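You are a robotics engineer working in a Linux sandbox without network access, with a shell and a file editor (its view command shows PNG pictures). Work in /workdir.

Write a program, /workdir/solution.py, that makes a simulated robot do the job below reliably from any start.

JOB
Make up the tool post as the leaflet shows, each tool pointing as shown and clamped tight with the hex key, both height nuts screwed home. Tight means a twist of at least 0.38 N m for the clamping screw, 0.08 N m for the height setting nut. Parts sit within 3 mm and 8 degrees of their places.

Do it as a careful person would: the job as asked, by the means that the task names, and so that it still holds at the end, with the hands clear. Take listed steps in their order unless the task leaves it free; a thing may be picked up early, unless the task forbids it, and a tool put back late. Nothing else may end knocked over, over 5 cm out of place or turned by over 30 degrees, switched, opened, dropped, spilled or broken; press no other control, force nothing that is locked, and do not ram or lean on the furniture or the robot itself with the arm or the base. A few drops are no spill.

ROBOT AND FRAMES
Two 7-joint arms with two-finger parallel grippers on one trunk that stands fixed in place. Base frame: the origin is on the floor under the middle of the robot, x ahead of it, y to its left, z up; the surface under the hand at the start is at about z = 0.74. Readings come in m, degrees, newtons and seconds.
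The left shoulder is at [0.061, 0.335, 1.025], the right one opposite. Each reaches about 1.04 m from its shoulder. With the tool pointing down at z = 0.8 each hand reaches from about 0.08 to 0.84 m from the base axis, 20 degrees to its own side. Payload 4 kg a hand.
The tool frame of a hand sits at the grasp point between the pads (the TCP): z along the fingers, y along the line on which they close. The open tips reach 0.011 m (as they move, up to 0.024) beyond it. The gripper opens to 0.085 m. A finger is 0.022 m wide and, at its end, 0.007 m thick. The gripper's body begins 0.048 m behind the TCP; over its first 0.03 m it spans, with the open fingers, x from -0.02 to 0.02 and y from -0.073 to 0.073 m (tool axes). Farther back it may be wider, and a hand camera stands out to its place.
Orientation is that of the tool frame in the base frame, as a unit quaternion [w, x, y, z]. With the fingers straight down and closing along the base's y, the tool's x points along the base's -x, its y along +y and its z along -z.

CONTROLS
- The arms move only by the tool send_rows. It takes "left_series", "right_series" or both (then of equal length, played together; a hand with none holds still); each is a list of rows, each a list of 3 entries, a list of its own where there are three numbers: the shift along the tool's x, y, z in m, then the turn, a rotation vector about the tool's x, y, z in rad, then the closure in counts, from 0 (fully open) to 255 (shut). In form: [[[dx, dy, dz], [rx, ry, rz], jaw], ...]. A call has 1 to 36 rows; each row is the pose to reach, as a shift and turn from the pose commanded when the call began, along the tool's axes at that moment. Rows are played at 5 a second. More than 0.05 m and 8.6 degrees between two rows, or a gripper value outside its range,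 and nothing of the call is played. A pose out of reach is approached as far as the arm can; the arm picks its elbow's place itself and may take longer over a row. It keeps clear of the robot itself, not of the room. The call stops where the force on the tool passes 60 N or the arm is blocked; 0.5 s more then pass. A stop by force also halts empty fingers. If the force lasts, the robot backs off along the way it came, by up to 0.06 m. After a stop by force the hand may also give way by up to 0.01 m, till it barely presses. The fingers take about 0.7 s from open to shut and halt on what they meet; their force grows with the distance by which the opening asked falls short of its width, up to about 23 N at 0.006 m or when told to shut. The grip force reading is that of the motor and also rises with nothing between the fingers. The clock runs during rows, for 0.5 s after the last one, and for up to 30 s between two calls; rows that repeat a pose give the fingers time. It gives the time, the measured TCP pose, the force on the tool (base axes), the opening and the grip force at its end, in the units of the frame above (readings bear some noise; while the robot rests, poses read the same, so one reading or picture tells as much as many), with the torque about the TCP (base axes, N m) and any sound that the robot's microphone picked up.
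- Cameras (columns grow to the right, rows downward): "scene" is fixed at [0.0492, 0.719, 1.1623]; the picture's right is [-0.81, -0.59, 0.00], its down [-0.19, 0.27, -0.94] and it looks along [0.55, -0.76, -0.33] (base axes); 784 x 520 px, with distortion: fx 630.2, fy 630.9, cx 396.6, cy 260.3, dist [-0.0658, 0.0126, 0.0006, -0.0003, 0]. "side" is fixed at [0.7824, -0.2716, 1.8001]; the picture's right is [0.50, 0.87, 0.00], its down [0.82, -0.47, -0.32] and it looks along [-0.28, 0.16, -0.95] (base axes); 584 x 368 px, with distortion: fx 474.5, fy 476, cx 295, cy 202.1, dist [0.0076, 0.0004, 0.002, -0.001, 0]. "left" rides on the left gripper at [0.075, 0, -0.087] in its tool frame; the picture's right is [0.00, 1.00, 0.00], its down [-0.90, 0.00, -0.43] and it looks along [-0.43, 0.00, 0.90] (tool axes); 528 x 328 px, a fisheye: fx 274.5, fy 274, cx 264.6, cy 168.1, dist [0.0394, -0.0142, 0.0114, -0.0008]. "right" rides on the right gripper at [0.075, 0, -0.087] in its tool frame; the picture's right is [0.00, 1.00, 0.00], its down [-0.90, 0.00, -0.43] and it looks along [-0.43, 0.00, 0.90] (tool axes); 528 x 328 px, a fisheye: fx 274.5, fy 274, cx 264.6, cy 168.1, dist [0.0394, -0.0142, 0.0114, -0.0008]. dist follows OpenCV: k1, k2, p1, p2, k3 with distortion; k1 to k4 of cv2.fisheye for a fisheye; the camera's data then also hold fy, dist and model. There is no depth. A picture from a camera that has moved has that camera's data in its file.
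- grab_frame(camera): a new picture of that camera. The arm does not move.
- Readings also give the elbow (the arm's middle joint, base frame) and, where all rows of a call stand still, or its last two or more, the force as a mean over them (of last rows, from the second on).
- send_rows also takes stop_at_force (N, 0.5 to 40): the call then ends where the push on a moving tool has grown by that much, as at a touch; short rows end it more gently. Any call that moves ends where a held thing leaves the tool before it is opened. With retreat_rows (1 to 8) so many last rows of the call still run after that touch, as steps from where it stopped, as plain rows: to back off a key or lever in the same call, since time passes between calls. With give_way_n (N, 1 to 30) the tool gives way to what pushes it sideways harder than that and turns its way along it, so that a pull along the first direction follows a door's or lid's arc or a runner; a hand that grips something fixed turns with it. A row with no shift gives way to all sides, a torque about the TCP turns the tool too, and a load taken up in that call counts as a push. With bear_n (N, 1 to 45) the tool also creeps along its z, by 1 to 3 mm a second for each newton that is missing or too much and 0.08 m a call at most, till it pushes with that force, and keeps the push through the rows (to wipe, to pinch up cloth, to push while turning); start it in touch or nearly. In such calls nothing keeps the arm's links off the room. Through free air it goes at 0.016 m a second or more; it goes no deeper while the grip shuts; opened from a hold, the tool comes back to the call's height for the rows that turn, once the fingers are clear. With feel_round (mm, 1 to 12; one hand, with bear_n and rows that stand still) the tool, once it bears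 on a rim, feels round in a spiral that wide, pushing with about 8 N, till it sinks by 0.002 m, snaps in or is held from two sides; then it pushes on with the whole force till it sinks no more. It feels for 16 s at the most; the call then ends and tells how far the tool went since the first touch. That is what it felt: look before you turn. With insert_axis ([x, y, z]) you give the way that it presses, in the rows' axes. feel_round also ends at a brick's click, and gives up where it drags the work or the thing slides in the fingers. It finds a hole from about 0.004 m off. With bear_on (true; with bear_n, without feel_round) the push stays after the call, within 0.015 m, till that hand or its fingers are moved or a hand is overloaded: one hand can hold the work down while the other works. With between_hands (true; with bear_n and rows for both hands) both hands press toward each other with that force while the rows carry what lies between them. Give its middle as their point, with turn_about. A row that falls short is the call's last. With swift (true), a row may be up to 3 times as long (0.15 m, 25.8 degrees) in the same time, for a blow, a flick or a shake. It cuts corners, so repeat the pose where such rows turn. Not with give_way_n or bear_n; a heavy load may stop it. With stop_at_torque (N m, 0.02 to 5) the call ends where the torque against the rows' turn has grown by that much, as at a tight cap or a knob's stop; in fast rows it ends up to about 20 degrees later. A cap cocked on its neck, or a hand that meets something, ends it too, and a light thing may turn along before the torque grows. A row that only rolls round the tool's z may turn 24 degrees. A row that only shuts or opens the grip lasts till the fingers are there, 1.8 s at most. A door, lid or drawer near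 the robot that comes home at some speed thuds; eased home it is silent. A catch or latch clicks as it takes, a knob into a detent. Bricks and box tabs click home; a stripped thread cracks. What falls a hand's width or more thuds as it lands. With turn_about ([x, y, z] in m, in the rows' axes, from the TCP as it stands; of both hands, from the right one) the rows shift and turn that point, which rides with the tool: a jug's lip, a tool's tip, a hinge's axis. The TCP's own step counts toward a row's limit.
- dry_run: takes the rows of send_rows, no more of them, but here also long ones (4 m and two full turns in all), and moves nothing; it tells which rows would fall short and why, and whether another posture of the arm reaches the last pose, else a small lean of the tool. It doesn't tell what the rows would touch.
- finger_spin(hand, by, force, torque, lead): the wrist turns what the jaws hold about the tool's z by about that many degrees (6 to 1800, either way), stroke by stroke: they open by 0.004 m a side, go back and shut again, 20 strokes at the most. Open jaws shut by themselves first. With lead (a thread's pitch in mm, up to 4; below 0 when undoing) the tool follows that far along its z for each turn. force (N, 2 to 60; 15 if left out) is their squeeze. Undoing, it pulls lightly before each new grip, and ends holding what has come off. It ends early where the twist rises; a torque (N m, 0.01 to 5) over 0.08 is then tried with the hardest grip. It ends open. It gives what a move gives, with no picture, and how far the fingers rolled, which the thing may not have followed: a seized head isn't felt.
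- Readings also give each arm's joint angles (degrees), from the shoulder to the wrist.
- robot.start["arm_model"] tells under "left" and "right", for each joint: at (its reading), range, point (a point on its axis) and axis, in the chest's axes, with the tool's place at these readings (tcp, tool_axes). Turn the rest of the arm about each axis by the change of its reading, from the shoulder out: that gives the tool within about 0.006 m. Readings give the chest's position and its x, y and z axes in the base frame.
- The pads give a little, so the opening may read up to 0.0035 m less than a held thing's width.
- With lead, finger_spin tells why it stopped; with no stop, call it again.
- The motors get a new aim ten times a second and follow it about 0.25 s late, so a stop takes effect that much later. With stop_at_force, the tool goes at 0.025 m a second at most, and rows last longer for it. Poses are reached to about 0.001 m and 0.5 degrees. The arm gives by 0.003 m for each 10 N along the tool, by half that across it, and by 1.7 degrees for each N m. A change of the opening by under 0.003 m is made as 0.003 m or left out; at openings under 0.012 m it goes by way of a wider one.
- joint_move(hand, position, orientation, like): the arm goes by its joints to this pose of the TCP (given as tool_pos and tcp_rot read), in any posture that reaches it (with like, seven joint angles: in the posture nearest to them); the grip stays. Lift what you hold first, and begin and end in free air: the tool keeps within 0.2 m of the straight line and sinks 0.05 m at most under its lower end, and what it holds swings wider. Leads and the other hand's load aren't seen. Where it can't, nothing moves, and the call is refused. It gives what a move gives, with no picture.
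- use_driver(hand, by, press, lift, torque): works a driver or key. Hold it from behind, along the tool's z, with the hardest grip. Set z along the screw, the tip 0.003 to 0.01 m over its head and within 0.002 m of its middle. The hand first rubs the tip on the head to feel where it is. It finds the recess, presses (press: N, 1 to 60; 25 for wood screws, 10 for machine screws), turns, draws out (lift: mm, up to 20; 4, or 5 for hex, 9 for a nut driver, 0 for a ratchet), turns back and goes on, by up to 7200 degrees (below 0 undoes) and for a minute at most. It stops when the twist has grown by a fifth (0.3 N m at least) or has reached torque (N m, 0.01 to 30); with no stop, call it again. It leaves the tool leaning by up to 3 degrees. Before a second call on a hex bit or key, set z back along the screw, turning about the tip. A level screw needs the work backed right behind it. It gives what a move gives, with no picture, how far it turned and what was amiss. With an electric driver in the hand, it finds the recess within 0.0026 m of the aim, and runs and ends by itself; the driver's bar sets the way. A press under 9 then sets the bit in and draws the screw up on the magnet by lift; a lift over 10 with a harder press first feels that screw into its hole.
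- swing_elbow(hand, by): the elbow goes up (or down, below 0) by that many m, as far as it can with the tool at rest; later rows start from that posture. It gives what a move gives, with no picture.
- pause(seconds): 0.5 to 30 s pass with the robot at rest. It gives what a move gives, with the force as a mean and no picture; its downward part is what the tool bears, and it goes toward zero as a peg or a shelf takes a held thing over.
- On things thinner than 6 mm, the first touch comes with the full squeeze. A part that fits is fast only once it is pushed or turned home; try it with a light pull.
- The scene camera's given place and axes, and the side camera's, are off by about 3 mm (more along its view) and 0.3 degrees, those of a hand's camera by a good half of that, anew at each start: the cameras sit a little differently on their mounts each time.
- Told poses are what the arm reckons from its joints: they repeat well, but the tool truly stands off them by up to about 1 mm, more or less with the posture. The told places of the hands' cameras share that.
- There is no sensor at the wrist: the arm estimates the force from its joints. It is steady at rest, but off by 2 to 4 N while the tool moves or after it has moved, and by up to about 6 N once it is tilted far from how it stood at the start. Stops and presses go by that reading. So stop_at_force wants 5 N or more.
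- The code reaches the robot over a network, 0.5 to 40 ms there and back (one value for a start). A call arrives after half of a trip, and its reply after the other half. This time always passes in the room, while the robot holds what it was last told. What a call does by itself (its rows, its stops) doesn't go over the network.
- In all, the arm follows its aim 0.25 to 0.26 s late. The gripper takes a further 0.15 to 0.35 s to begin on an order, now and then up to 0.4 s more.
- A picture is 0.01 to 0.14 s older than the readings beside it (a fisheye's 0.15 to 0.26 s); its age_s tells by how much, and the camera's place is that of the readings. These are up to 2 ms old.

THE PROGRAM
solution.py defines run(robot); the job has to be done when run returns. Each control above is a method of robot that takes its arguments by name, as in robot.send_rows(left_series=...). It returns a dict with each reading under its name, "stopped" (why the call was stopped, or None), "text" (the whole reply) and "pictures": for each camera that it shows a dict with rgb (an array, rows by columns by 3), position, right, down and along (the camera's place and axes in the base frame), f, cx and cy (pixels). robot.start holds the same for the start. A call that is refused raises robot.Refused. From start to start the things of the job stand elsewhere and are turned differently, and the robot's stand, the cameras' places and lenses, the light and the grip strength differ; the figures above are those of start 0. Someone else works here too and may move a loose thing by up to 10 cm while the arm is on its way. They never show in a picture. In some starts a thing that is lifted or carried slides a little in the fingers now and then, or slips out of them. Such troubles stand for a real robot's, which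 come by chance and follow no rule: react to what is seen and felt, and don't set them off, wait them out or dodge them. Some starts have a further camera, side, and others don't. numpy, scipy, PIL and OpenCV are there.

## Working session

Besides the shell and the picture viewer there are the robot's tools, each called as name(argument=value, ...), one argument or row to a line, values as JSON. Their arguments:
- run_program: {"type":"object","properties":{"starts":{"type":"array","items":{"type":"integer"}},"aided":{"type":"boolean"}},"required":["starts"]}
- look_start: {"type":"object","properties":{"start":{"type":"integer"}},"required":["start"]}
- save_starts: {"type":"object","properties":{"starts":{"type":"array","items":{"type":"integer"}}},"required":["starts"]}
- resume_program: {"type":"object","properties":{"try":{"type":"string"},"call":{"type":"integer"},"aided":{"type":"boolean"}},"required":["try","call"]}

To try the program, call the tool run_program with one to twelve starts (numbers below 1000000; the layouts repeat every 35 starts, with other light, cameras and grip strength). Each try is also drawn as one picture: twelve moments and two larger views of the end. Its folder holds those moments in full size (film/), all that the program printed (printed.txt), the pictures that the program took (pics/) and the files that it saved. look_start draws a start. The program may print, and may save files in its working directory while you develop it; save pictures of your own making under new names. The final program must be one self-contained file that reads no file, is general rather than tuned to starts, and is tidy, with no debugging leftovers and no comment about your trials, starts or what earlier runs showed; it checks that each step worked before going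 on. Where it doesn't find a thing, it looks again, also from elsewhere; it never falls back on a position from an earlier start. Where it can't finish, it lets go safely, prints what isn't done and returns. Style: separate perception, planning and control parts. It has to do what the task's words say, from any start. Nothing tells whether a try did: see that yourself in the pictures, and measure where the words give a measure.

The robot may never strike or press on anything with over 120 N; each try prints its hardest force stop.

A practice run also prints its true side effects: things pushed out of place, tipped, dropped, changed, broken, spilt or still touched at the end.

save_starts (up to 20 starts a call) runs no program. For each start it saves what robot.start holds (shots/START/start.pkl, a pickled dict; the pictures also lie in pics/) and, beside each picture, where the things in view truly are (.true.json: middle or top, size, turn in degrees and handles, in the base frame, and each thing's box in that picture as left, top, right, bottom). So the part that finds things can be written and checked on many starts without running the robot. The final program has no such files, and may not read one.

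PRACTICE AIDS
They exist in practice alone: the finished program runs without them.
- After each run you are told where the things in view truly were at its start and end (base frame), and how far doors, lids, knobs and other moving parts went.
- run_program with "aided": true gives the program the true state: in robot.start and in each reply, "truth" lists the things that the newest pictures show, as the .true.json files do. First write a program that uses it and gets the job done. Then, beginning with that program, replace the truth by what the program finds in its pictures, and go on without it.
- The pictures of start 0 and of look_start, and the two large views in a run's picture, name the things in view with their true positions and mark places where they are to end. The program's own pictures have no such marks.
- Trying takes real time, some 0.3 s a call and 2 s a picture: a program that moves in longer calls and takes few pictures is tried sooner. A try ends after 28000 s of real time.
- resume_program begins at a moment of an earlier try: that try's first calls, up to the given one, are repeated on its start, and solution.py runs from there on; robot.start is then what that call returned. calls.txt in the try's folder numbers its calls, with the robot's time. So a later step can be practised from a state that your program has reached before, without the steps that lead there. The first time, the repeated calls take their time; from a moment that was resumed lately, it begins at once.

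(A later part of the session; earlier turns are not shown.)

```bash
cd /workdir; cat src/00_head* src/10_solids* src/12_shapes* src/20_view*
```

```text
"""Make up the quick-change tool post as its leaflet shows.

Sections: geometry, shapes of the things, perception, planning, control, and the job itself.
Lengths are in metres (the shape tables in millimetres), angles in degrees, poses are 4 x 4 matrices.
"""
import collections
import functools
import itertools
import math

import cv2
import numpy as np
from scipy.sparse import csgraph
from scipy.spatial import ConvexHull, cKDTree
from scipy.spatial.transform import Rotation

# ======================================================================================================
# Geometry
# ======================================================================================================

MM = 0.001
BENCH = 0.74
X, Y, Z = np.eye(3)


def unit(v):
    v = np.asarray(v, float)
    return v / (np.linalg.norm(v, axis=-1, keepdims=True) + 1e-12)


def spin(vector):
    """Rotation matrix of a rotation vector in radians."""
    return cv2.Rodrigues(np.array(vector, float))[0]


def rotvec(matrix):
    return Rotation.from_matrix(matrix).as_rotvec()


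def rot(axis, degrees):
    return spin(unit(axis) * math.radians(degrees))


def swing(a, b):
    """Rotation vector of the shortest turn from direction a to direction b."""
    c = np.cross(a, b)
    return unit(c) * math.atan2(np.linalg.norm(c), np.dot(a, b))


def angle(a, b):
    return math.degrees(math.acos(np.clip(unit(a) @ unit(b), -1, 1)))


def wrap(degrees):
    return (degrees + 180) % 360 - 180


def pose(position=(0, 0, 0), rotation=np.eye(3)):
    T = np.eye(4)
    T[:3, :3], T[:3, 3] = rotation, position
    return T


def inverse(T):
    return pose(-T[:3, :3].T @ T[:3, 3], T[:3, :3].T)


def apply(T, points):
    return np.asarray(points, float) @ T[:3, :3].T + T[:3, 3]


def shifted(T, shift):
    return pose(T[:3, 3] + shift, T[:3, :3])


def turned(T, rotation, about):
    """The pose T after a turn about a fixed point."""
    return pose(about + rotation @ (T[:3, 3] - about), rotation @ T[:3, :3])


def frame(z, y):
    """Rotation with the given z axis and a y axis as near to y as can be."""
    z = unit(z)
    x = unit(np.cross(y, z))
    return np.c_[x, np.cross(z, x), z]


def between(point, low, high):
    """Whether a point lies between two corners, as seen from above."""
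    return (low[:2] < point[:2]).all() and (point[:2] < high[:2]).all()


def heading(v):
    return math.degrees(math.atan2(v[1], v[0]))


def level(degrees):
    return rot(Z, degrees) @ X


# ======================================================================================================
# Shapes
# ======================================================================================================

class Solid:
    """A convex piece, given by its corners in millimetres."""

    def __init__(self, corners):
        self.corners = np.array(corners, float) * MM
        self.hull = ConvexHull(self.corners)
        _, first = np.unique(np.round(self.hull.equations, 5) + 0.0, axis=0, return_index=True)
        self.planes = self.hull.equations[first]

    def depth(self, points):
        """Signed distance, positive outside (a lower bound near the corners)."""
        return (points @ self.planes[:, :3].T + self.planes[:, 3]).max(-1)

    def edges(self, step):
        """Points on the edges, with their tangents."""
        points, tangents = [], []
        for i, corners in enumerate(self.hull.simplices):
            for k, j in enumerate(self.hull.neighbors[i]):
                if j > i and self.hull.equations[i, :3] @ self.hull.equations[j, :3] < 0.999:
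                    a, b = self.corners[np.delete(corners, k)]
                    n = max(1, round(np.linalg.norm(b - a) / step))
                    points.append(a + np.outer((np.arange(n) + 0.5) / n, b - a))
                    tangents.append(np.tile(unit(b - a), (n, 1)))
        return np.vstack(points), np.vstack(tangents)

    def skin(self, step):
        """Points spread over the surface."""
        points = []
        for a, b, c in self.corners[self.hull.simplices]:
            n = math.ceil(max(np.linalg.norm(b - a), np.linalg.norm(c - a), np.linalg.norm(c - b)) / step * 1.5)
            i, j = np.nonzero(np.add.outer(np.arange(n + 1), np.arange(n + 1)) <= n)
            points.append(a + np.outer(i / n, b - a) + np.outer(j / n, c - a))
        return np.vstack([self.corners, thin(np.vstack(points), step)])


class Round(Solid):
    """An upright cylinder."""

    def __init__(self, diameter, z0, z1, x=0.0, y=0.0):
        super().__init__([(*p, z) for p in polygon(16, diameter, x, y) for z in (z0, z1)])
        self.middle, self.radius, self.ends = np.array([x, y, 0]) * MM, diameter / 2 * MM, (z0 * MM, z1 * MM)

    def depth(self, points):
        radial = np.linalg.norm(points[..., :2] - self.middle[:2], axis=-1) - self.radius
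        return np.maximum(radial, np.maximum(self.ends[0] - points[..., 2], points[..., 2] - self.ends[1]))

    def edges(self, step):
        n = max(12, round(2 * math.pi * self.radius / step))
        out = np.array([level(360 * k / n) for k in range(n)])
        return (np.vstack([self.middle + out * self.radius + z * Z for z in self.ends]),
                np.tile(np.cross(Z, out), (2, 1)))

    def outline(self, eye, step):
        """Points on the two lines where the wall turns away from the eye."""
        to_eye = (eye - self.middle)[:2]
        reach = np.linalg.norm(to_eye)
        if reach < 1.5 * self.radius:
            return np.zeros((0, 3))
        n = max(1, round((self.ends[1] - self.ends[0]) / step))
        heights = self.ends[0] + (np.arange(n) + 0.5) / n * (self.ends[1] - self.ends[0])
        a = math.atan2(to_eye[1], to_eye[0]) + np.array([[-1], [1]]) * math.acos(self.radius / reach)
        return self.middle + np.stack(np.broadcast_arrays(self.radius * np.cos(a), self.radius * np.sin(a), heights),
                                      -1).reshape(-1, 3)


def thin(points, step):
    return points[np.unique(np.floor(points / step + 0.37).astype(int), axis=0, return_index=True)[1]]


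def polygon(n, diameter, x=0.0, y=0.0):
    return [(x + diameter / 2 * math.cos(2 * math.pi * k / n), y + diameter / 2 * math.sin(2 * math.pi * k / n))
            for k in range(n)]


def prism(outline, z0, z1):
    return Solid([(x, y, z) for x, y in outline for z in (z0, z1)])


def box(x0, x1, y0, y1, z0, z1):
    return Solid(list(itertools.product((x0, x1), (y0, y1), (z0, z1))))


def hexagon(across_flats, z0, z1):
    return prism(polygon(6, across_flats / math.cos(math.pi / 6)), z0, z1)


class Shape:
    """A thing made of convex pieces, less some holes, with the edges that a camera may see of it."""

    def __init__(self, name, solids, holes=(), step=1.5, skin_step=3.0, middle=None):
        self.name, self.solids, self.holes, self.step = name, solids, holes, step * MM
        self.planes = np.zeros((len(solids), max(len(s.planes) for s in solids), 4))
        for i, s in enumerate(solids):
            self.planes[i] = np.resize(s.planes, self.planes.shape[1:])
        self.corners = np.vstack([s.corners for s in solids])
        self.middle = (self.corners.min(0) + self.corners.max(0)) / 2 if middle is None else np.array(middle) * MM
        self.radius = np.linalg.norm(self.corners - self.middle, axis=1).max()
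        points, tangents = (np.vstack(v) for v in zip(*[s.edges(self.step) for s in [*solids, *holes]]))
        keep = np.flatnonzero(self._creased(points, tangents))
        keep = keep[np.unique(np.round(points[keep] / (0.6 * self.step)), axis=0, return_index=True)[1]]
        self.edge_points, self.edge_tangents = points[keep], tangents[keep]
        skin = np.vstack([s.skin(skin_step * MM) for s in solids])
        self.skin = skin[self.depth(skin) > -0.4 * MM]
        self.bulk = np.vstack([self.skin, *[(s.corners + 3 * s.corners.mean(0)) / 4 for s in solids]])

    def _creased(self, points, tangents):
        """Which points lie on a real edge, and not on the seam between two pieces."""
        u = unit(np.cross(tangents, [0.31, 0.53, 0.79]))
        a = np.linspace(0, 2 * math.pi, 24, endpoint=False)[:, None, None]
        ring = points + 0.3 * MM * (np.cos(a) * u + np.sin(a) * np.cross(tangents, u))
        filled = self.depth(ring) < 0
        for hole in self.holes:
            filled &= hole.depth(ring) > 0
        share = filled.mean(0)
        return (share > 0.05) & (share < 0.95) & (abs(share - 0.5) > 0.07)

    def depth(self, points):
        return np.min([s.depth(points) for s in self.solids], 0)

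    def hides(self, points, eye):
        """Which points this shape hides from the eye (all in the shape's frame)."""
        normals, offsets = self.planes[..., :3].astype(np.float32), self.planes[..., 3:].astype(np.float32)
        points = (points + 0.4 * MM * unit(eye - points)).astype(np.float32)
        slope = normals @ (eye.astype(np.float32) - points).T
        slope[slope == 0] = 1e-12
        t = -(normals @ points.T + offsets) / slope
        enter = (t * (slope < 0)).max(1).clip(0)
        leave = np.where(slope > 0, t, np.float32(1)).min(1).clip(None, 1)
        return (enter < leave).any(0)

    def edges(self, eye):
        """The edge points and their tangents that the eye sees (all in the shape's frame)."""
        walls = [s.outline(eye, self.step) for s in self.solids if isinstance(s, Round)]
        points = np.vstack([self.edge_points, *walls])
        tangents = np.vstack([self.edge_tangents, np.tile(Z, (len(points) - len(self.edge_points), 1))])
        seen = ~self.hides(points, eye)
        return points[seen], tangents[seen]


BOTH = (1, -1)
BLOCK_TOP, HOLDER_HEIGHT, BOARD_TOP = 76, 37.5, 9

# The block: x runs along the tools, the dovetails are at +y and -y, z = 0 is the bench.
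BLOCK = Shape('block', [
    prism([(a * x, b * y) for a in BOTH for b in BOTH for x, y in ((60, 80), (55, 85))], 0, 14),
    box(-37.7, 37.7, -69.8, 69.8, 14, 30), box(-41.9, 41.9, -41.9, 41.9, 30, BLOCK_TOP), hexagon(14.8, BLOCK_TOP, 83),
    *[prism([(-16.4, s * 41.9), (16.4, s * 41.9), (22.5, s * 50.9), (-22.5, s * 50.9)], 30, BLOCK_TOP) for s in BOTH]],
    [*[Round(15, 56, BLOCK_TOP, 0, s * 21) for s in BOTH],
     *[box(-8.3, 8.3, s * 30, s * 50.9, 45.7, 62.3) for s in BOTH]], step=3, skin_step=4)

# The holder: the groove is at -x, the slot for the tool at +x.
STUD_X, HOLE_X, HOLE_Y, SLOT_FLOOR = -4, 8.5, 26, 8.7
HOLDER = Shape('holder', [
    box(-8.4, 0, -42, 42, 0, HOLDER_HEIGHT), box(0, 17.5, -42, 42, 0, SLOT_FLOOR),
    box(0, 17.5, -42, 42, 23.7, HOLDER_HEIGHT), Round(7.3, HOLDER_HEIGHT, 55, STUD_X),
    *[prism([(-17.5, s * 17.6), (-8.4, s * 23.5), (-8.4, s * 42), (-17.5, s * 42)], 0, HOLDER_HEIGHT) for s in BOTH]],
    [Round(8.5, 30, HOLDER_HEIGHT, HOLE_X, s * HOLE_Y) for s in BOTH], step=2)

# The tool: its point is at +x, with the gold insert on top.
TOOL = Shape('tool', [box(-54, 43.7, -5.9, 5.9, 0, 12), prism([(43.7, -5.9), (43.7, 5.9), (52.5, 0)], 0, 12),
                      prism([(43.7, -4.9), (43.7, 4.9), (54, 0)], 12, 13)], step=2, middle=(0, 0, 6))
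TOOL_ENDS = Shape('ends', TOOL.solids, [box(-51.5, 36, -9, 9, -3, 16)], step=1.2, middle=(0, 0, 6))    # outside its holder
INSERT = np.array([(45.5, -2, 13), (45.5, 0, 13), (45.5, 2, 13), (47.5, 0, 13), (49.5, 0, 13)]) * MM
PLUNGER = Shape('plunger', [box(-9.9, 9.9, -7.9, 7.9, 0, 15.9)])
PLUNGER_FACE = np.array([(-9.9, y, z) for y in (-3, 0, 3) for z in (5, 8, 11)]) * MM
SPINDLE = Shape('spindle', [Round(13.9, 0.4, 28), Round(21.4, 28, 31.6), hexagon(13.9, 31.6, 43.7)])
SCREW = Shape('screw', [Round(7, 0.3, 20), Round(12.7, 20, 28)], [Round(6.6, 24, 28)], step=1.2)
NUT = Shape('nut', [Round(29.5, 0, 4), Round(15.3, 4, 19.2), Round(21.8, 19.2, 31)], [Round(9.4, 0, 31)])


def hex_bar(*stations):
    """Pieces of a hexagonal bar that lies in the x-z plane, through stations (x, z, its direction there)."""
    rings = [[(x - r * math.sin(math.radians(a)), y, z + r * math.cos(math.radians(a))) for r, y in polygon(6, 6.9)]
             for x, z, a in stations]
    return [Solid(a + b) for a, b in zip(rings, rings[1:])]


# The hex key: the long arm runs up z from its tip, the short arm along +x.
KEY = Shape('key', hex_bar((0, 0, 90), (0, 82.3, 90), (1.3, 87, 60), (4.7, 90.4, 30), (9.4, 91.7, 0), (32.7, 91.7, 0)),
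            step=2, skin_step=2.5, middle=(0, 0, 55))
REST = Shape('rest', [box(-65, 65, -35, 35, 0, 8), *[box(x - 4, x + 4, -30, 30, 8, 16) for x in (-42.3, 42.3)]],
             step=3, skin_step=4)

SOCKETS = ((-50, 24, 39, 15), (5, 16.5, 31, 8.4), (55, 16.5, 31, 8.4))    # y, diameter, top, bore
SOCKET_X, SOCKET_FLOOR = -25, 11


def board_shape(side):
    cradles = [box(x - 4, x + 4, side * (20 + y0), side * (20 + y1), z0, z1) for x in (30, 90)
               for y0, y1, z0, z1 in ((-11.3, 11.3, BOARD_TOP, 16), (-11.3, -6.5, 16, 19.5), (6.5, 11.3, 16, 19.5))]
    return Shape('board', [box(-115, 115, -85, 85, 0, BOARD_TOP), *cradles,
                           *[Round(d, BOARD_TOP, top, SOCKET_X, side * y) for y, d, top, _ in SOCKETS]],
                 [Round(bore, BOARD_TOP, top, SOCKET_X, side * y) for y, _, top, bore in SOCKETS], step=3, skin_step=4)


BOARDS = {side: board_shape(side) for side in BOTH}
SLABS = (REST, *BOARDS.values())

# The leaflet stands on its lower edge and leans back, towards +x.
LEAFLET_UP = rot(Y, 32) @ Z
LEAFLET = Shape('leaflet', [Solid([up * LEAFLET_UP + y * Y + back * X
                                   for up in (0, 305) for y in (-215, 215) for back in (0, 1.5)])], step=6, skin_step=8,
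                middle=(0, 0, 0))
LEAFLET_STAND = Shape('stand', [Solid([(x, y, z) for y in (-170, 170) for x, z in ((5, 0), (170, 0), (90, 130))])],
                      step=20, skin_step=8)


def tip_reach(width):
    """How far the finger tips stand beyond the TCP at an opening (both in millimetres)."""
    return math.sqrt(57.5 ** 2 - (width / 2 - 5.5) ** 2) - 33


def pad_solids(width):
    tip = tip_reach(width)
    return [box(-11, 11, s * width / 2, s * (width / 2 + 7), tip - 37.5, tip) for s in BOTH]


@functools.cache
def hand_shape(width):
    """The gripper, its camera and the wrist in the tool frame, at an opening in whole millimetres."""
    h, tip = width / 2, tip_reach(width)
    backs = [box(-8, 8, s * (h + 7), s * (h + 13), tip - 37.5, tip - 6) for s in BOTH]
    links = [Solid([(a * x, s * y, z) for a in BOTH for x, y, z in (
        (15, h, tip - 36), (15, h + 15, tip - 34), (15, h + 36, tip - 39), (19, 69 + h / 7, -62),
        (20, 69 + h / 7, -92), (20, 6, -62), (20, 6, -92))]) for s in BOTH]
    return Shape('hand', [*pad_solids(width), *backs, *links, box(-20, 20, -40, 40, -104, -46), Round(80, -150, -102),
                          box(-58, -30, -22, 22, -121, -82), box(36, 97, -16, 16, -126, -82),
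                          box(30, 82, -48, 48, -175, -142), Round(96, -350, -150)], step=50, skin_step=10)


@functools.cache
def finger_screen(width):
    """The fingers, a little enlarged, as they stand in their camera's way."""
    h, tip = width / 2, tip_reach(width)
    return Shape('fingers', [solid for s in BOTH for solid in (
        box(-12, 12, s * (h + 0.3), s * (h + 15), tip - 38, tip + 1),
        Solid([(a * x, s * y, z) for a in BOTH for x, y, z in (
            (16, h - 1, tip - 34), (16, h + 16, tip - 31), (17, h + 39, tip - 37), (21, 78, -62), (21, 5, -62))]))],
        step=50, skin_step=50)


# ======================================================================================================
# Perception
# ======================================================================================================

class Body:
    """A shape at a pose."""

    def __init__(self, shape, T):
        self.shape, self.T = shape, T

    @property
    def middle(self):
        return apply(self.T, self.shape.middle)

    def depth(self, points):
        return self.shape.depth(apply(inverse(self.T), points))

    def hides(self, points, eye):
        back = inverse(self.T)
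        return self.shape.hides(apply(back, points), apply(back, eye))


class View:
    """One picture with its camera. `mount` corrects the told pose of the camera, in the camera's own frame."""

    def __init__(self, picture, mount=np.eye(4), screens=()):
        self.rgb = np.asarray(picture['rgb'])
        self.size = np.array(self.rgb.shape[1::-1])
        self.told = pose(picture['position'], frame(picture['along'], picture['down']))
        self.T = self.told @ mount
        self.focal = np.array([picture['f'], picture.get('fy', picture['f'])], float)
        self.centre = np.array([picture['cx'], picture['cy']], float)
        self.dist = np.array(picture.get('dist', np.zeros(5)), float)
        self.fisheye = picture.get('model') == 'fisheye'
        self.screens = list(screens)
        self.fresh = np.ones(self.rgb.shape[:2], np.float32)     # 0 where an edge belongs to something known
        self.smooth = cv2.GaussianBlur(self.rgb.astype(np.float32), (0, 0), 0.7)
        grain = np.linalg.norm(np.diff(self.smooth, axis=1), axis=2) / np.sqrt(self.smooth[:, 1:].mean(2) + 20)
        self.faint = max(2.0 * float(np.median(grain)), 0.2)     # the contrast at which an edge counts half

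    @property
    def eye(self):
        return self.T[:3, 3]

    def project(self, points):
        c = (np.asarray(points, float) - self.eye) @ self.T[:3, :3]
        k = self.dist
        if self.fisheye:
            r = np.hypot(c[..., 0], c[..., 1]) + 1e-12
            t = np.minimum(np.arctan2(r, c[..., 2]), 1.5)
            t2 = t * t
            xy = c[..., :2] * (t * (1 + t2 * (k[0] + t2 * (k[1] + t2 * (k[2] + t2 * k[3])))) / r)[..., None]
        else:
            depth = np.maximum(c[..., 2], 1e-3)
            x, y = np.clip(c[..., 0] / depth, -1.3, 1.3), np.clip(c[..., 1] / depth, -1.3, 1.3)
            r2 = x * x + y * y
            g = 1 + r2 * (k[0] + r2 * (k[1] + r2 * k[4]))
            xy = np.stack([x * g + 2 * k[2] * x * y + k[3] * (r2 + 2 * x * x),
                           y * g + k[2] * (r2 + 2 * y * y) + 2 * k[3] * x * y], -1)
        return xy * self.focal + self.centre

    def linearise(self, points):
        """Pixels of the points, and their change with a move of the points (... x 2 x 3)."""
        pixels = self.project(points)
        moved = self.project(np.asarray(points)[..., None, :] + 1e-5 * np.eye(3))
        return pixels, np.swapaxes(moved - pixels[..., None, :], -1, -2) / 1e-5

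    def contains(self, pixels, margin=4):
        return ((pixels > margin) & (pixels < self.size - 1 - margin)).all(-1)

    def tint(self):
        """Brightness and warmth of each pixel, as logarithms, with the grey bench at zero."""
        logs = np.log(self.smooth + 5)
        tint = np.dstack([logs.mean(2), logs[..., 0] - logs[..., 2]])
        upper = tint[:int(0.65 * len(tint)):3, ::3].reshape(-1, 2)
        upper = upper[upper[:, 0] > np.median(upper[:, 0]) - 0.6]
        return tint - np.median(upper[abs(upper[:, 1] - np.percentile(upper[:, 1], 30)) < 0.12], 0).astype(np.float32)

    def sample(self, image, pixels):
        p = np.asarray(pixels, np.float32)
        return cv2.remap(image, p[..., 0], p[..., 1], cv2.INTER_LINEAR, borderMode=cv2.BORDER_REPLICATE)

    def discount(self, bodies, areas=()):
        """Mark known bodies (of a flat slab the edges alone) and areas, given by their corners, as telling nothing new."""
        self.fresh[:] = 1
        rims = [(corners, True) for corners in areas]
        for body in bodies:
            slab = body.shape in SLABS
            if slab:
                corners = apply(body.T, body.shape.solids[0].corners)
                rims += [(corners[face], False) for face in ([0, 2, 6, 4], [1, 3, 7, 5])]
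            if body.shape is not REST and self.contains(self.project(body.middle), -150):
                for solid in body.shape.solids[slab:]:
                    outline = cv2.convexHull(self.project(apply(body.T, solid.corners)).astype(np.float32), returnPoints=False)
                    rims.append((apply(body.T, solid.corners[outline[:, 0]]), True))
        for corners, filled in rims:
            rim = np.linspace(corners, np.roll(corners, -1, 0), 40, axis=1).reshape(-1, 3)
            pixels = [np.round(self.project(rim) * 16).astype(np.int32)]
            cv2.polylines(self.fresh, pixels, True, 0, 4, shift=4)
            if filled:
                cv2.fillPoly(self.fresh, pixels, 0, shift=4)

    def hidden(self, points, others=()):
        """Which points the hand or other things hide."""
        hidden = np.zeros(len(points), bool)
        if len(points):
            rays = unit(points - self.eye)
            for body in [*self.screens, *others]:
                to_body = body.middle - self.eye
                near = ~hidden & (np.linalg.norm(np.cross(rays, to_body), axis=1) < body.shape.radius)
                if near.any():
                    hidden[near] = body.hides(points[near], self.eye)
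        return hidden


class Trace:
    """The visible edges of a body in one view, and the picture's edges found across each of their points."""

    def __init__(self, body, view, reach, others=()):
        points, tangents = body.shape.edges(apply(inverse(body.T), view.eye))
        points, tangents = apply(body.T, points), tangents @ body.T[:3, :3].T
        pixels, slopes = view.linearise(points)
        along = np.einsum('nij,nj->ni', slopes, tangents)
        length = np.linalg.norm(along, axis=1) * body.shape.step
        keep = view.contains(pixels) & (length > 0.2 * body.shape.step * np.linalg.norm(slopes[:, 0], axis=1))
        keep[keep] = ~view.hidden(points[keep], others)
        self.points, self.pixels, self.length = points[keep], pixels[keep], length[keep]
        along = unit(along[keep])
        self.normals = np.c_[-along[:, 1], along[:, 0]]
        self.slopes = np.einsum('ni,nij->nj', self.normals, slopes[keep])
        self.offsets, self.strengths = np.zeros((2, len(self.points), 3))
        if len(self.points):
            self._search(view, along, reach)

    def _search(self, view, along, reach):
        steps = np.arange(-math.ceil(reach) - 1.5, math.ceil(reach) + 2, 0.5)
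        line = self.pixels[:, None] + steps[:, None] * self.normals[:, None]
        before, at, after = (view.sample(view.smooth, line + k * along[:, None]) for k in (-1.2, 0, 1.2))
        profile = (before + at + after) / 3
        across = np.linalg.norm(profile[:, 2:] - profile[:, :-2], axis=2)
        lengthwise = np.linalg.norm(after - before, axis=2)[:, 1:-1] / 2.4
        contrast = (across - lengthwise) / np.sqrt(profile[:, 1:-1].mean(2) + 20)
        a, b, c = across[:, :-2], across[:, 1:-1], across[:, 2:]
        peaks = np.where((b >= a) & (b > c), contrast[:, 1:-1].clip(0), 0)
        places = steps[2:-2] + 0.25 * (a - c) / np.minimum(a - 2 * b + c, -1e-6)
        best = np.argsort(-peaks, axis=1)[:, :3]
        strength = np.take_along_axis(peaks, best, 1)
        self.offsets = np.take_along_axis(places, best, 1).clip(-50, 50)
        self.strengths = strength ** 2 / (strength ** 2 + view.faint ** 2)

    def pull(self, moved, sigma):
        """For points that have moved so far across their edges: where the picture wants each, and how firmly."""
        share = self.strengths * np.exp(-0.5 * ((self.offsets - moved[:, None]) / sigma) ** 2)
        total = share.sum(1)
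        return (share * self.offsets).sum(1) / (total + 1e-9), total / (total + 0.25) * np.minimum(self.length, 3) / 3

    def match(self, sigma=0.7):
        """How well each point sits on an edge of the picture, from 0 to 1."""
        return (self.strengths * np.exp(-0.5 * (self.offsets / sigma) ** 2)).max(1)


class Freedom:
    """Up to six unknowns of a fit: a shift and a turn along the axes of the frame `where`, with their spreads."""

    def __init__(self, where, shift_mm, turn_degrees):
        self.where = where
        self.spread = np.r_[np.broadcast_to(shift_mm, 3) * MM, np.radians(np.broadcast_to(turn_degrees, 3))] + 1e-7
        self.value = np.zeros(6)

    @property
    def local(self):
        return pose(self.value[:3], spin(self.value[3:]))

    def motion(self, where=None):
        where = self.where if where is None else where
        return where @ self.local @ inverse(where)

    def slopes(self, trace, where):
        arm = trace.points - apply(where, self.value[:3])
        return np.c_[trace.slopes @ where[:3, :3], np.cross(arm, trace.slopes) @ where[:3, :3]]


class Link:
    """A body seen in a view, with the freedoms that move the body and those that move the camera on its mount."""

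    def __init__(self, body, view, body_moves=(), camera_moves=(), others=()):
        self.body, self.view, self.others = body, view, others
        self.body_moves, self.camera_moves = body_moves, camera_moves
        self.body_start, self.view_start = body.T, view.T

    def update(self):
        self.body.T, self.view.T = self.body_start, self.view_start
        for freedom in self.body_moves:
            self.body.T = freedom.motion() @ self.body.T
        for freedom in self.camera_moves:
            self.view.T = freedom.motion(self.frame_of(freedom)) @ self.view.T

    def frame_of(self, freedom):
        return self.view_start if freedom.where is None else freedom.where


EDGE_NOISE = 0.6    # pixels


def adjust(links, reaches=(5, 3, 2, 1.5)):
    """Move bodies and cameras until the edges of the shapes lie on those in the pictures. Gives the covariance."""
    freedoms = list({id(f): f for link in links for f in [*link.body_moves, *link.camera_moves]}.values())
    column = {id(f): slice(6 * i, 6 * i + 6) for i, f in enumerate(freedoms)}
    spread = np.concatenate([f.spread for f in freedoms])
    for reach in reaches:
        traces, rows = [], []
        for link in links:
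            trace = Trace(link.body, link.view, reach, link.others)
            J = np.zeros((len(trace.points), len(spread)))
            for f in link.body_moves:
                J[:, column[id(f)]] += f.slopes(trace, f.where)
            for f in link.camera_moves:
                J[:, column[id(f)]] -= f.slopes(trace, link.frame_of(f))
            traces.append(trace)
            rows.append(J * spread)
        start = np.concatenate([f.value for f in freedoms]) / spread
        step = np.zeros(len(spread))
        for sigma in np.geomspace(reach * 0.6, max(reach * 0.3, 0.6), 5):
            H, g = np.eye(len(spread)), -start
            for trace, J in zip(traces, rows):
                target, weight = trace.pull(J @ step, sigma)
                weighted = J.T * weight / max(sigma, EDGE_NOISE) ** 2
                H, g = H + weighted @ J, g + weighted @ target
            step = np.linalg.solve(H, g)
        for f in freedoms:
            f.value = f.value + (step * spread)[column[id(f)]]
        for link in links:
            link.update()
    return np.linalg.inv(H) * np.outer(spread, spread)
```

```bash
cd /workdir; cat src/25_coarse* src/27_relief* src/30_parts*
```

```text
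def grid_points(x_range, y_range, cell, height):
    xs, ys = np.arange(*x_range, cell), np.arange(*y_range, cell)
    return np.stack(np.broadcast_arrays(xs[:, None], ys[None, :], height), -1)


def spot_block(views, bench):
    """Where the blue foot plate is, to a centimetre or two; None if no view shows it."""
    cell = 0.005
    points = grid_points((0.3, 0.95), (-0.5, 0.5), cell, bench + 0.014)
    votes = np.zeros(points.shape[:2], np.float32)
    for view in views:
        pixels = view.project(points)
        seen = view.contains(pixels)
        colour = view.sample(view.smooth, pixels)
        blueness = np.log((colour[..., 2] + 10) / (colour[..., 0] + 10))
        if seen.any():
            votes += seen * (blueness - np.median(blueness[seen]) > 0.4)
    share = cv2.blur(votes.clip(0, 2), (round(0.17 / cell), round(0.12 / cell)))
    if share.max() < 0.15:
        return None
    return points[share > 0.9 * share.max()].mean(0) - 0.014 * Z




class Relief:
    """What several views from above tell together, on a grid over the bench.

    `edges` holds for each storey the level edges on which the views agree (directions as double angles), `tint` their
    mean tint, and `busy` how much they disagree at the height of the bench and the boards: there something stands.
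    """

    CELL, STOREY, SPAN = 1.25 * MM, 3 * MM, 260

    def __init__(self, views, bench, low, high, storeys=29):
        self.bench, self.origin = bench, np.array([low[0], low[1], bench])
        size = np.ceil((np.array(high[:2]) - low[:2]) / self.CELL).astype(int)
        sums, weights = np.zeros((storeys, *size, 4), np.float32), np.full((storeys, *size), 0.05, np.float32)
        moments = {floor: np.zeros((*size, 4), np.float32) for floor in (0, round(BOARD_TOP * MM / self.STOREY))}
        for view in (v for v in views if v.eye[2] > bench + 0.13):
            layers, weight, detail = self._from_above(view)
            for storey in range(storeys):
                self._add(sums[storey], layers, view, storey)
                self._add(weights[storey], weight, view, storey)
            for storey, total in moments.items():
                self._add(total, detail, view, storey)
        sums /= weights[..., None]
        self.edges, self.tint = sums[..., 0] + 1j * sums[..., 1], sums[..., 2:]
        self.soft = np.array([cv2.GaussianBlur(s[..., :2].copy(), (0, 0), 1.0) for s in sums]).view(np.complex64)[..., 0]
        spreads = [cv2.blur((second - first ** 2 / (w + 1e-6)) / (w - ww / (w + 1e-6) + 0.05), (9, 9))
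                   for w, first, second, ww in (np.moveaxis(m, -1, 0) for m in moments.values())]
        self.busy = np.sqrt(np.minimum(*spreads).clip(0))

    def _add(self, total, sheet, view, storey):
        scale = (view.eye[2] - self.bench - storey * self.STOREY) / self.SPAN / self.CELL
        offset = (view.eye - self.origin)[:2] / self.CELL - scale * self.SPAN
        (x0, y0), (x1, y1) = np.clip([offset, offset + 2 * scale * self.SPAN], 0, total.shape[:2]).astype(int)
        if x1 > x0 and y1 > y0:
            matrix = np.array([[scale, 0, offset[1] - y0], [0, scale, offset[0] - x0]])
            total[x0:x1, y0:y1] += cv2.warpAffine(sheet, matrix, (y1 - y0, x1 - x0))

    def _from_above(self, view):
        """The picture as if taken straight down, as weighted layers of edges and tint, the weight, and fine detail."""
        rays = grid_points(*[(-self.SPAN, self.SPAN + 1)] * 2, 1, -self.SPAN) / self.SPAN
        points = view.eye + rays * (view.eye[2] - self.bench)
        pixels, some = view.project(points), points[5::10, 5::10]
        covered = view.hidden(some.reshape(-1, 3)).reshape(some.shape[:2]).astype(np.uint8)
        free = view.contains(pixels) & (cv2.resize(cv2.dilate(covered, np.ones((3, 3))), pixels.shape[:2]) == 0)
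        flat, tint = view.sample(view.smooth, pixels), view.sample(view.tint, pixels)
        fresh = free * view.sample(view.fresh, pixels)
        gx, gy = (cv2.Sobel(flat, cv2.CV_32F, *order, scale=0.25) for order in ((0, 1), (1, 0)))
        double = -((gx + 1j * gy) ** 2).sum(2) / (flat.mean(2) + 20)
        peak = cv2.dilate(abs(double), np.ones((5, 5)))
        double *= fresh * abs(double) / (peak + 1e-6) / (peak + 8 * view.faint ** 2)
        steep = (-unit(rays)[..., 2] ** 3).astype(np.float32)
        weight = free * steep ** 2
        layers = cv2.GaussianBlur(np.dstack([double.real, double.imag, tint]) * weight[..., None], (0, 0), 0.8)
        fresh = cv2.erode(fresh, np.ones((3, 3)))
        fine, broad = (cv2.GaussianBlur(tint[..., 0] * fresh, (0, 0), s) / (cv2.GaussianBlur(fresh, (0, 0), s) + 1e-4)
                       for s in (1.0, 4.5))
        detail, w = fine - broad, fresh * steep
        return layers, weight, np.dstack([w, w * detail, w * detail ** 2, w * w])

    def cells(self, heights, tints, busy, reach=7):
        """Points of the bench above which there is such a tint at one of the heights, and something stands near."""
        fits = np.any([in_range(cv2.blur(self.tint[round(h * MM / self.STOREY)], (3, 3)), tints) for h in heights], 0)
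        index = 2 * np.argwhere((fits & (cv2.dilate(self.busy, np.ones((reach, reach))) > busy))[::2, ::2])
        return self.origin + np.c_[index * self.CELL, np.zeros(len(index))]

    def busy_at(self, cells):
        return self.busy.take(self._steps(cells - self.origin))

    def front_edge(self, before):
        """The x of the bench's front edge: the longest line across the grid before that x."""
        lines = self.edges[0, :round((before - self.origin[0]) / self.CELL)].real.mean(1)
        return self.origin[0] + self.CELL * np.argmin(lines)

    def _steps(self, points):
        _, nx, ny = self.edges.shape
        return np.round(points / [self.CELL, self.CELL, self.STOREY]).astype(int) @ [ny, 1, nx * ny]

    def scan(self, sketch, T, cells):
        """The score of a sketch, at the pose T moved to each of the cells."""
        points, directions = sketch.at(T)
        index = self._steps(cells - self.origin)[:, None] + self._steps(points)
        return (self.soft.take(index, mode='clip') @ directions).real

    def climb(self, sketch, T, shift_mm, turn_degrees):
        """The best pose near T, by an ever narrower random search, and its score."""
        random = np.random.default_rng(0)
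        for width in np.geomspace(1, 0.15, 6):
            draws = random.normal(size=(160, 6)) * width * np.r_[np.array(shift_mm) * MM, np.radians(turn_degrees)]
            draws[0] = 0
            middle = apply(T, sketch.middle)
            poses = np.tile(T, (len(draws), 1, 1))
            poses[:, :3, :3] = Rotation.from_rotvec(draws[:, 3:]).as_matrix() @ T[:3, :3]
            poses[:, :3, 3] = middle + draws[:, :3] - poses[:, :3, :3] @ sketch.middle
            points, directions = sketch.at(poses)
            points[..., 2] = points[..., 2].clip(self.bench)
            field = self.soft if width > 0.4 else self.edges
            scores = (field.take(self._steps(points - self.origin), mode='clip') * directions).sum(1).real
            T = poses[scores.argmax()]
        return T, scores.max()


def in_range(tint, tints):
    (darkest, brightest), (coldest, warmest) = tints
    return (darkest < tint[..., 0]) & (tint[..., 0] < brightest) & (coldest < tint[..., 1]) & (tint[..., 1] < warmest)


class Sketch:
    """The level edges of a shape as they are seen from above, in one of the ways it can lie."""

    def __init__(self, shape, rotation, most=90, below=np.inf):
        eyes = [(Z + lean * level(a)) @ rotation + shape.middle for a, lean in ((0, 0), *((a, 0.3) for a in (45, 135, 225, 315)))]
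        walls = []
        for solid in (s for s in shape.solids if isinstance(s, Round)):
            outline = solid.outline(eyes[0], shape.step)
            inward = (solid.middle - outline) * [1, 1, 0]
            walls += [outline, outline + 0.6 * inward + 0.92 * solid.radius * unit(rotation[2] * [1, 1, 0])]    # the gleam
        points = np.vstack([shape.edge_points, *walls])
        tangents = np.vstack([shape.edge_tangents, np.tile(Z, (len(points) - len(shape.edge_points), 1))])
        weights = np.mean([~shape.hides(points, eye) for eye in eyes], 0) * (1 - (tangents @ rotation[2]) ** 2)
        keep = np.flatnonzero((weights > 0.25) & (points @ rotation[2] < below))
        keep = keep[np.linspace(0, len(keep) - 1, min(most, len(keep))).astype(int)]
        self.points, self.tangents, self.weights = points[keep], tangents[keep], weights[keep] / weights[keep].sum()
        self.middle = shape.middle

    def at(self, T):
        back = np.swapaxes(T[..., :3, :3], -1, -2)
        tangents = self.tangents @ back
        doubles = np.exp(-2j * np.arctan2(tangents[..., 1], tangents[..., 0])) * self.weights
        return self.points @ back + T[..., None, :3, 3], doubles.astype(np.complex64)


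def resting(shape, rotation, floor):
    """The pose of a shape so turned, with its middle over the origin and its lowest corner at the floor."""
    return pose(np.r_[-(rotation @ shape.middle)[:2], floor - (shape.corners @ rotation[2]).min()], rotation)


class Stance:
    """A way to lie, up to the yaw: flat on one of some floors, or leaning at about such a slant."""

    def __init__(self, pitch=0, roll=0, period=360, floors=(0, BOARD_TOP), leaning=False):
        self.rotation, self.period = rot(Y, pitch) @ rot(X, roll), period
        self.floors, self.leaning = np.array(floors) * MM, leaning
        self.shift_mm, self.turn_degrees = ((2, 2, 2), (6, 6, 4)) if leaning else ((2, 2, 0.4), (0.5, 0.5, 4))


@functools.cache
def sketch_of(shape, stance):
    return Sketch(shape, stance.rotation, below=0.08 if shape is LEAFLET else np.inf)


def search(relief, shape, stance, cells, most, yaws=range(360), possible=lambda T: True):
    """The likeliest poses of a shape in a stance above the cells, with their scores."""
    sketch = sketch_of(shape, stance)
    size = np.linalg.norm((sketch.points - shape.middle) @ stance.rotation[:2].T, axis=1).max()
    yaws = yaws[:stance.period:max(1, round(math.degrees(3.5 * MM / size)))]
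    found = []
    for floor in stance.floors:
        poses = [resting(shape, rot(Z, yaw) @ stance.rotation, floor) for yaw in yaws]
        scores = np.array([relief.scan(sketch, T, cells) for T in poses])
        for _ in range(most):
            i, k = np.unravel_index(scores.argmax(), scores.shape)
            if scores[i, k] > 0.015:
                T, score = relief.climb(sketch, shifted(poses[i], cells[k]), stance.shift_mm, stance.turn_degrees)
                found += [(T, score)] * bool(possible(T))
            scores[np.ix_(abs(wrap(np.array(yaws) - yaws[i])) < 40, np.linalg.norm(cells - cells[k], axis=1) < 0.006)] = 0
    return sorted(found, key=lambda item: -item[1])[:most]


# Tints: a range of brightness and a range of warmth.
DARK, COPPER, SILVER = ((-3, -0.15), (-0.4, 0.3)), ((-1, 0.5), (0.55, 2)), ((-0.6, 1.5), (-0.1, 0.35))
WOOD, GOLD = ((-0.3, 2), (0.3, 2)), ((-0.3, 2), (0.55, 3))
BUSY = 0.055


class Kind:
    """A sort of loose part: how many there are, how they look and lie, and the turns that leave them the same."""

    def __init__(self, shape, count, tints, heights, lies, twins=(np.eye(3),), round_=False):
        self.shape, self.name, self.count, self.tints, self.stances = shape, shape.name, count, tints, lies
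        self.heights = heights
        self.twins = [turned(np.eye(4), rotation, shape.middle) for rotation in twins]
        self.round = round_

    def tinted(self, tints):
        """Whether these tints, one for each view, may be those of such a part."""
        (darkest, brightest), (coldest, warmest) = self.tints
        return len(tints) > 0 and in_range(np.median(tints, 0), ((darkest - 0.4, brightest + 0.1), (coldest - 0.1, warmest + 0.1)))


def leaning(*slants, floors=(0, BOARD_TOP)):
    return [Stance(pitch, roll, floors=floors, leaning=True) for pitch, roll in slants]


PLUNGERS = Kind(PLUNGER, 2, COPPER, (15, 24), [Stance(period=180), Stance(90, period=90), *leaning((30, 0), (0, 30))],
                [rot(Z, a) @ rot(X, b) for a in (0, 180) for b in (0, 90, 180, 270)])
SPINDLES = Kind(SPINDLE, 2, SILVER, (18, 27, 42, 54),
                [Stance(period=60), Stance(82), Stance(180, period=1),
                 *leaning((15, 0), (65, 0), (100, 0))], [rot(Z, 60 * k) for k in range(6)])
HOLDERS = Kind(HOLDER, 2, DARK, (36, 45), [Stance(), Stance(90), Stance(-90), Stance(roll=90),
                                           *leaning((16, 0), (-16, 0), (0, 9), (0, -9), floors=(0, 5))])
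TOOLS = Kind(TOOL, 2, DARK, (12, 21, 27), [Stance(floors=(0, BOARD_TOP, 16)), *leaning((7, 0), (-7, 0), (15, 0))])
SCREWS = Kind(SCREW, 4, SILVER, (9, 18, 27, 39), [Stance(period=1), Stance(180, period=1),
                                                  Stance(82), *leaning((60, 0), (105, 0))], round_=True)
NUTS = Kind(NUT, 2, SILVER, (21, 30, 39), [Stance(period=1), Stance(180, period=1), Stance(98),
                                           *leaning((20, 0), (75, 0), (115, 0))], round_=True)
KEYS = Kind(KEY, 1, DARK, (6, 15, 21), [Stance(roll=roll, floors=(0, BOARD_TOP, 16)) for roll in (90, -90)]
            + leaning((0, 80), (0, 100), (0, -80), (0, -100), floors=(0, 8)))
KINDS = (HOLDERS, TOOLS, KEYS, NUTS, SPINDLES, PLUNGERS, SCREWS)


class Part(Body):
    def __init__(self, kind, T):
        super().__init__(kind.shape, T)
        self.kind, self.match, self.evidence = kind, 0.0, 0.0
        self.seat = None    # where on the block it has been fitted
        self.views = []     # close views of it as it lies now
        self.failures = collections.Counter()    # of the grasps that were tried on it


def best_views(views, body, count, others=()):
    """The views that show most of a body."""
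    points = apply(body.T, body.shape.middle + 0.5 * (body.shape.skin[::max(1, len(body.shape.skin) // 12)] - body.shape.middle))
    worth = []
    for view in views:
        seen = view.contains(view.project(points))
        seen[seen] = ~view.hidden(points[seen], others)
        worth.append(seen.mean() / np.linalg.norm(view.eye - body.middle) ** 2)
    return [views[k] for k in np.argsort(worth)[::-1][:count] if worth[k] > 0.3 * max(worth)]


def refit(body, views, shift_mm, turn_degrees, others=(), reaches=(4, 2.5, 1.5), slack=0.3):
    """Fit a body to the views; gives the covariance. The cameras may give way by `slack` millimetres meanwhile."""
    moves = Freedom(pose(body.middle), shift_mm, turn_degrees)
    links = [Link(body, view, [moves], [Freedom(None, slack, slack / 10)], others) for view in views]
    spread = adjust(links, reaches)[:6, :6] if links else np.eye(6)
    body.match, body.evidence = agreement(body, views, others)
    for link in links:
        link.view.T = link.view_start
    return spread


def flat_pose(part, others, bench):
    """The pose near its own in which a part lies flat on the bench, on a board or in a socket; None if it leans."""
    up = part.T[2, :3]
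    ups = [twin[:3, :3] @ stance.rotation[2] for stance in part.kind.stances if not stance.leaning for twin in part.kind.twins]
    if part.kind.tints is SILVER:
        ups = [math.hypot(*u[:2]) * level(heading(up)) + u[2] * Z for u in ups]
    nearest = min(ups, key=lambda u: angle(u, up))
    T = turned(part.T, spin(swing(part.T[:3, :3] @ nearest, Z)), part.middle)
    socketed = any(np.linalg.norm((T - socket)[:2, 3]) < 0.004 for body in others for _, socket in sockets_of(body))
    drops = bench + MM * np.array([SOCKET_FLOOR] if socketed else [0, BOARD_TOP, 16]) - apply(T, part.shape.corners)[:, 2].min()
    drop = drops[np.argmin(abs(drops))]
    return shifted(T, drop * Z) if angle(nearest, up) < 7 and abs(drop) < 0.003 else None


def refine(part, views, others, bench):
    """Fit a part to close views, lying flat unless it looks clearly better otherwise."""
    free = Part(part.kind, part.T)
    refit(free, views, 2, 4, others, (6, 4, 2.5, 1.5))
    flats = [Part(part.kind, T) for T in (flat_pose(part, others, bench), flat_pose(free, others, bench)) if T is not None]
    for flat in flats:
        refit(flat, views, (2, 2, 0.1), (0.1, 0.1, 4), others, (5, 3, 1.5))
    doubt = 0.08 if borne(free, others, bench, 0.0015) else 0.4
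    best = max([free, *flats], key=lambda p: p.match - doubt * (p is free))
    part.T, part.match = best.T, best.match


def gauge_grip(part, tool, grasp, grip, views, others, play):
    """Fit a held part to pictures, from a guess of its pose in the tool frame; it can give most in the pads' plane."""
    fit = Part(part.kind, tool @ grip)
    moves = Freedom(pose(apply(fit.T, grasp.point), tool[:3, :3]), (0.4 * play, 0.7, 0.2 * play), (0.5, 0.5 * play, 0.7))
    adjust([Link(fit, view, [moves], (), others) for view in views], (5, 3, 2, 1.5))
    fit.match = agreement(fit, views, others)[0]
    return fit


def slid_grips(tool, grasp, grip):
    """Guesses of a grip after the part has slid down between the pads, or swung about them."""
    down = unit(-tool[2, :3] * [1, 0, 1])
    return [shifted(turned(grip, rot(Y, turn), apply(grip, grasp.point)), drop * MM * down)
            for drop in (-3, 0, 3, 6, 9) for turn in (0, -6, 6, -13, 13, -22, 22)]


def agreement(body, views, others=()):
    """The share of a body's edges that the pictures show, and their length in millimetres beyond chance."""
    traces = [Trace(body, view, 2, others) for view in views]
    fresh = [view.fresh[tuple(np.round(t.pixels).astype(int).T[::-1])] for view, t in zip(views, traces)]
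    total = sum(t.length @ f for t, f in zip(traces, fresh))
    if total < 20:
        return 0.0, 0.0
    share = sum(t.match() * f @ t.length for t, f in zip(traces, fresh)) / total
    return share, (share - 0.3) * np.mean([f.sum() for f in fresh]) * body.shape.step / MM


def tint_of(body, views, others=()):
    """The tint of a body's surface in each view that shows it."""
    tints = []
    for view in views:
        points = apply(body.T, body.shape.skin)
        points = points[view.contains(view.project(points))]
        points = points[~view.hidden(points, [body, *others])]
        if len(points) > 3:
            tints.append(np.median(view.sample(view.tint, view.project(points)[None])[0], 0))
    return np.array(tints).reshape(-1, 2)


def overlap(a, b):
    """How deep two bodies reach into each other; below zero, the gap between them."""
    if np.linalg.norm(a.middle - b.middle) > a.shape.radius + b.shape.radius + 0.005:
        return -0.005
    points = apply(inverse(b.T) @ a.T, a.shape.bulk)
    depth = -b.shape.depth(points)
    for hole in b.shape.holes:
        depth = np.minimum(depth, hole.depth(points))
    return depth.max()


def borne(body, others, bench, play):
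    """Whether a body rests on something and reaches into nothing, give or take the play."""
    deepest = max(bench - apply(body.T, body.shape.corners)[:, 2].min(), *[overlap(body, other) for other in others])
    return abs(deepest) < play


def find_fixture(relief, views, shape, cells, yaws, others=()):
    """A thing that stands flat on the bench at one of the cells; None if there is none."""
    bodies = []
    for T, _ in search(relief, shape, Stance(floors=[0]), cells, 3, yaws):
        bodies.append(Body(shape, pose(np.r_[T[:2, 3], relief.bench], rot(Z, heading(T[:3, 0])))))
        refit(bodies[-1], best_views(views, bodies[-1], 5, others), (3, 3, 0.3), (0, 0, 2), others)
    best = max(bodies, key=lambda body: body.match, default=None)
    return best if best and best.match > 0.35 else None


def insert_shows(tool, views, others):
    """Above zero if the views show a bright insert where this pose of a tool has it, below zero if dark steel."""
    vote = 0.0
    for view in views:
        points = apply(tool.T, np.vstack([INSERT, INSERT - 0.009 * X - MM * Z]))
        facing = unit(view.eye - points[0]) @ tool.T[:3, 2]
        if facing > 0.3 and view.contains(view.project(points)).all() and not view.hidden(points, others).any():
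            insert, shank = np.median(view.sample(view.tint, view.project(points).reshape(2, -1, 2)), axis=1)
            vote += facing * (1 if (insert - shank).sum() > 0.6 else -1)
    return vote


def settle_tool(tool, views, others):
    """Tell which end of a tool is the point and which face bears the gold insert."""
    variants = []
    for (flip, about), roll in itertools.product(((0, 0), (180, 0), (180, -5)), (0, 90, 180, 270)):
        variant = Part(TOOLS, tool.T @ turned(np.eye(4), rot(Z, flip) @ rot(X, roll), TOOL.middle + about * MM * X))
        refit(variant, views, 1.5, 2, others, (3, 1.5))
        variants.append((variant.match + 0.08 * np.clip(insert_shows(variant, views, others), -2, 2), variant))
    tool.T = max(variants, key=lambda item: item[0])[1].T


def explain(kinds, relief, views, cells, others):
    """The part that best explains what is seen above a patch of cells, or None."""
    best = None
    for slanted in (False, True):
        for kind in kinds:
            for stance in (s for s in kind.stances if s.leaning == slanted):
                for T, _ in search(relief, kind.shape, stance, cells, 1 if stance.period < 100 else 2,
                                   possible=lambda T: borne(Body(kind.shape, T), others, relief.bench, 0.0035)):
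                    part = Part(kind, T)
                    shown = best_views(views, part, 5, others)
                    refit(part, shown, stance.shift_mm, stance.turn_degrees, others)
                    part.worth = part.evidence * part.match * (0.8 if slanted else 1)
                    if (part.match > 0.42 and (best is None or part.worth > best.worth)
                            and borne(part, others, relief.bench, 0.003) and kind.tinted(tint_of(part, shown, others))):
                        best = part
        if best and best.match > (0.55 if best.kind.tints is SILVER else 0.7):
            break
    if best and best.kind is TOOLS:
        settle_tool(best, best_views(views, best, 6, others), others)
    return best


def sockets_of(body):
    """The sockets of a board: the kind of part that each takes, and the pose of that part in it."""
    return [(SPINDLES if bore > 10 else SCREWS, body.T @ pose(np.array([SOCKET_X, side * y, SOCKET_FLOOR]) * MM))
            for side, shape in BOARDS.items() if body.shape is shape for y, _, _, bore in SOCKETS]


def in_sockets(board, views, others):
    """The parts that stand in the sockets of a board."""
    for kind, T in sockets_of(board):
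        parts = [Part(kind, T @ pose(rotation=rot(Z, yaw))) for yaw in ((0,) if kind.round else (0, 15, 30, 45))]
        shown = [] if any(overlap(parts[0], o) > 0.002 for o in others) else best_views(views, parts[0], 5, others)
        for part in parts:
            refit(part, shown, (0.7, 0.7, 0.3), (0.5, 0.5, 8), others)
        part = max(parts, key=lambda p: p.match)
        if part.match > 0.45 and kind.tinted(tint_of(part, shown, others)):
            yield part


def find_parts(wanted, views, known, bench, low, high, areas):
    """Find so many parts of each kind, patch by patch from the busiest on; the large ones first."""
    for view in views:
        view.discount([])
    found = [part for board in known for part in in_sockets(board, views, known)
             if wanted.get(part.kind) and between(part.middle, low, high)]
    wanted = {kind: count - sum(p.kind is kind for p in found) for kind, count in wanted.items()}
    for group, radius in (((HOLDERS, TOOLS, KEYS), 0.06), ((PLUNGERS,), 0.016), ((NUTS, SPINDLES, SCREWS), 0.02)):
        kinds, parts = [kind for kind in group if wanted.get(kind, 0) > 0], []
        if not kinds:
            continue
        for view in views:
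            view.discount([*known, *found], areas)
        relief = Relief(views, bench, low, high, 20)
        cells = relief.cells(sorted({h for kind in kinds for h in kind.heights}), kinds[0].tints, BUSY, round(radius / 0.003))
        cells = cells[outside(cells, [b for b in [*known, *found] if b.shape not in SLABS])]
        for _ in range(2 * sum(wanted[kind] for kind in kinds) + 8):
            if not len(cells) or all(sum(p.kind is k and p.match > 0.5 for p in parts) >= wanted[k] for k in kinds):
                break
            weights = relief.busy_at(cells)
            crowd = cKDTree(cells).query_ball_point(cells, radius / 3)
            distance = np.linalg.norm(cells - cells[np.argmax([weights[near].sum() for near in crowd])], axis=1)
            part = explain(kinds, relief, views, cells[distance < radius], [*known, *found, *parts])
            keep = distance > radius / 2
            if part:
                parts.append(part)
                keep = (distance > radius / 10) & outside(cells, [part], radius / 3)
            cells = cells[keep]
        for kind in kinds:
            found += sorted((p for p in parts if p.kind is kind), key=lambda p: -p.worth)[:wanted[kind]]
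    return found


def outside(cells, bodies, margin=0.004):
    """Which cells of the bench lie clear of the bodies, as seen from above."""
    clear = np.ones(len(cells), bool)
    for body in bodies:
        clear &= cKDTree(apply(body.T, body.shape.skin)[:, :2]).query(cells[:, :2])[0] > margin
    return clear
```

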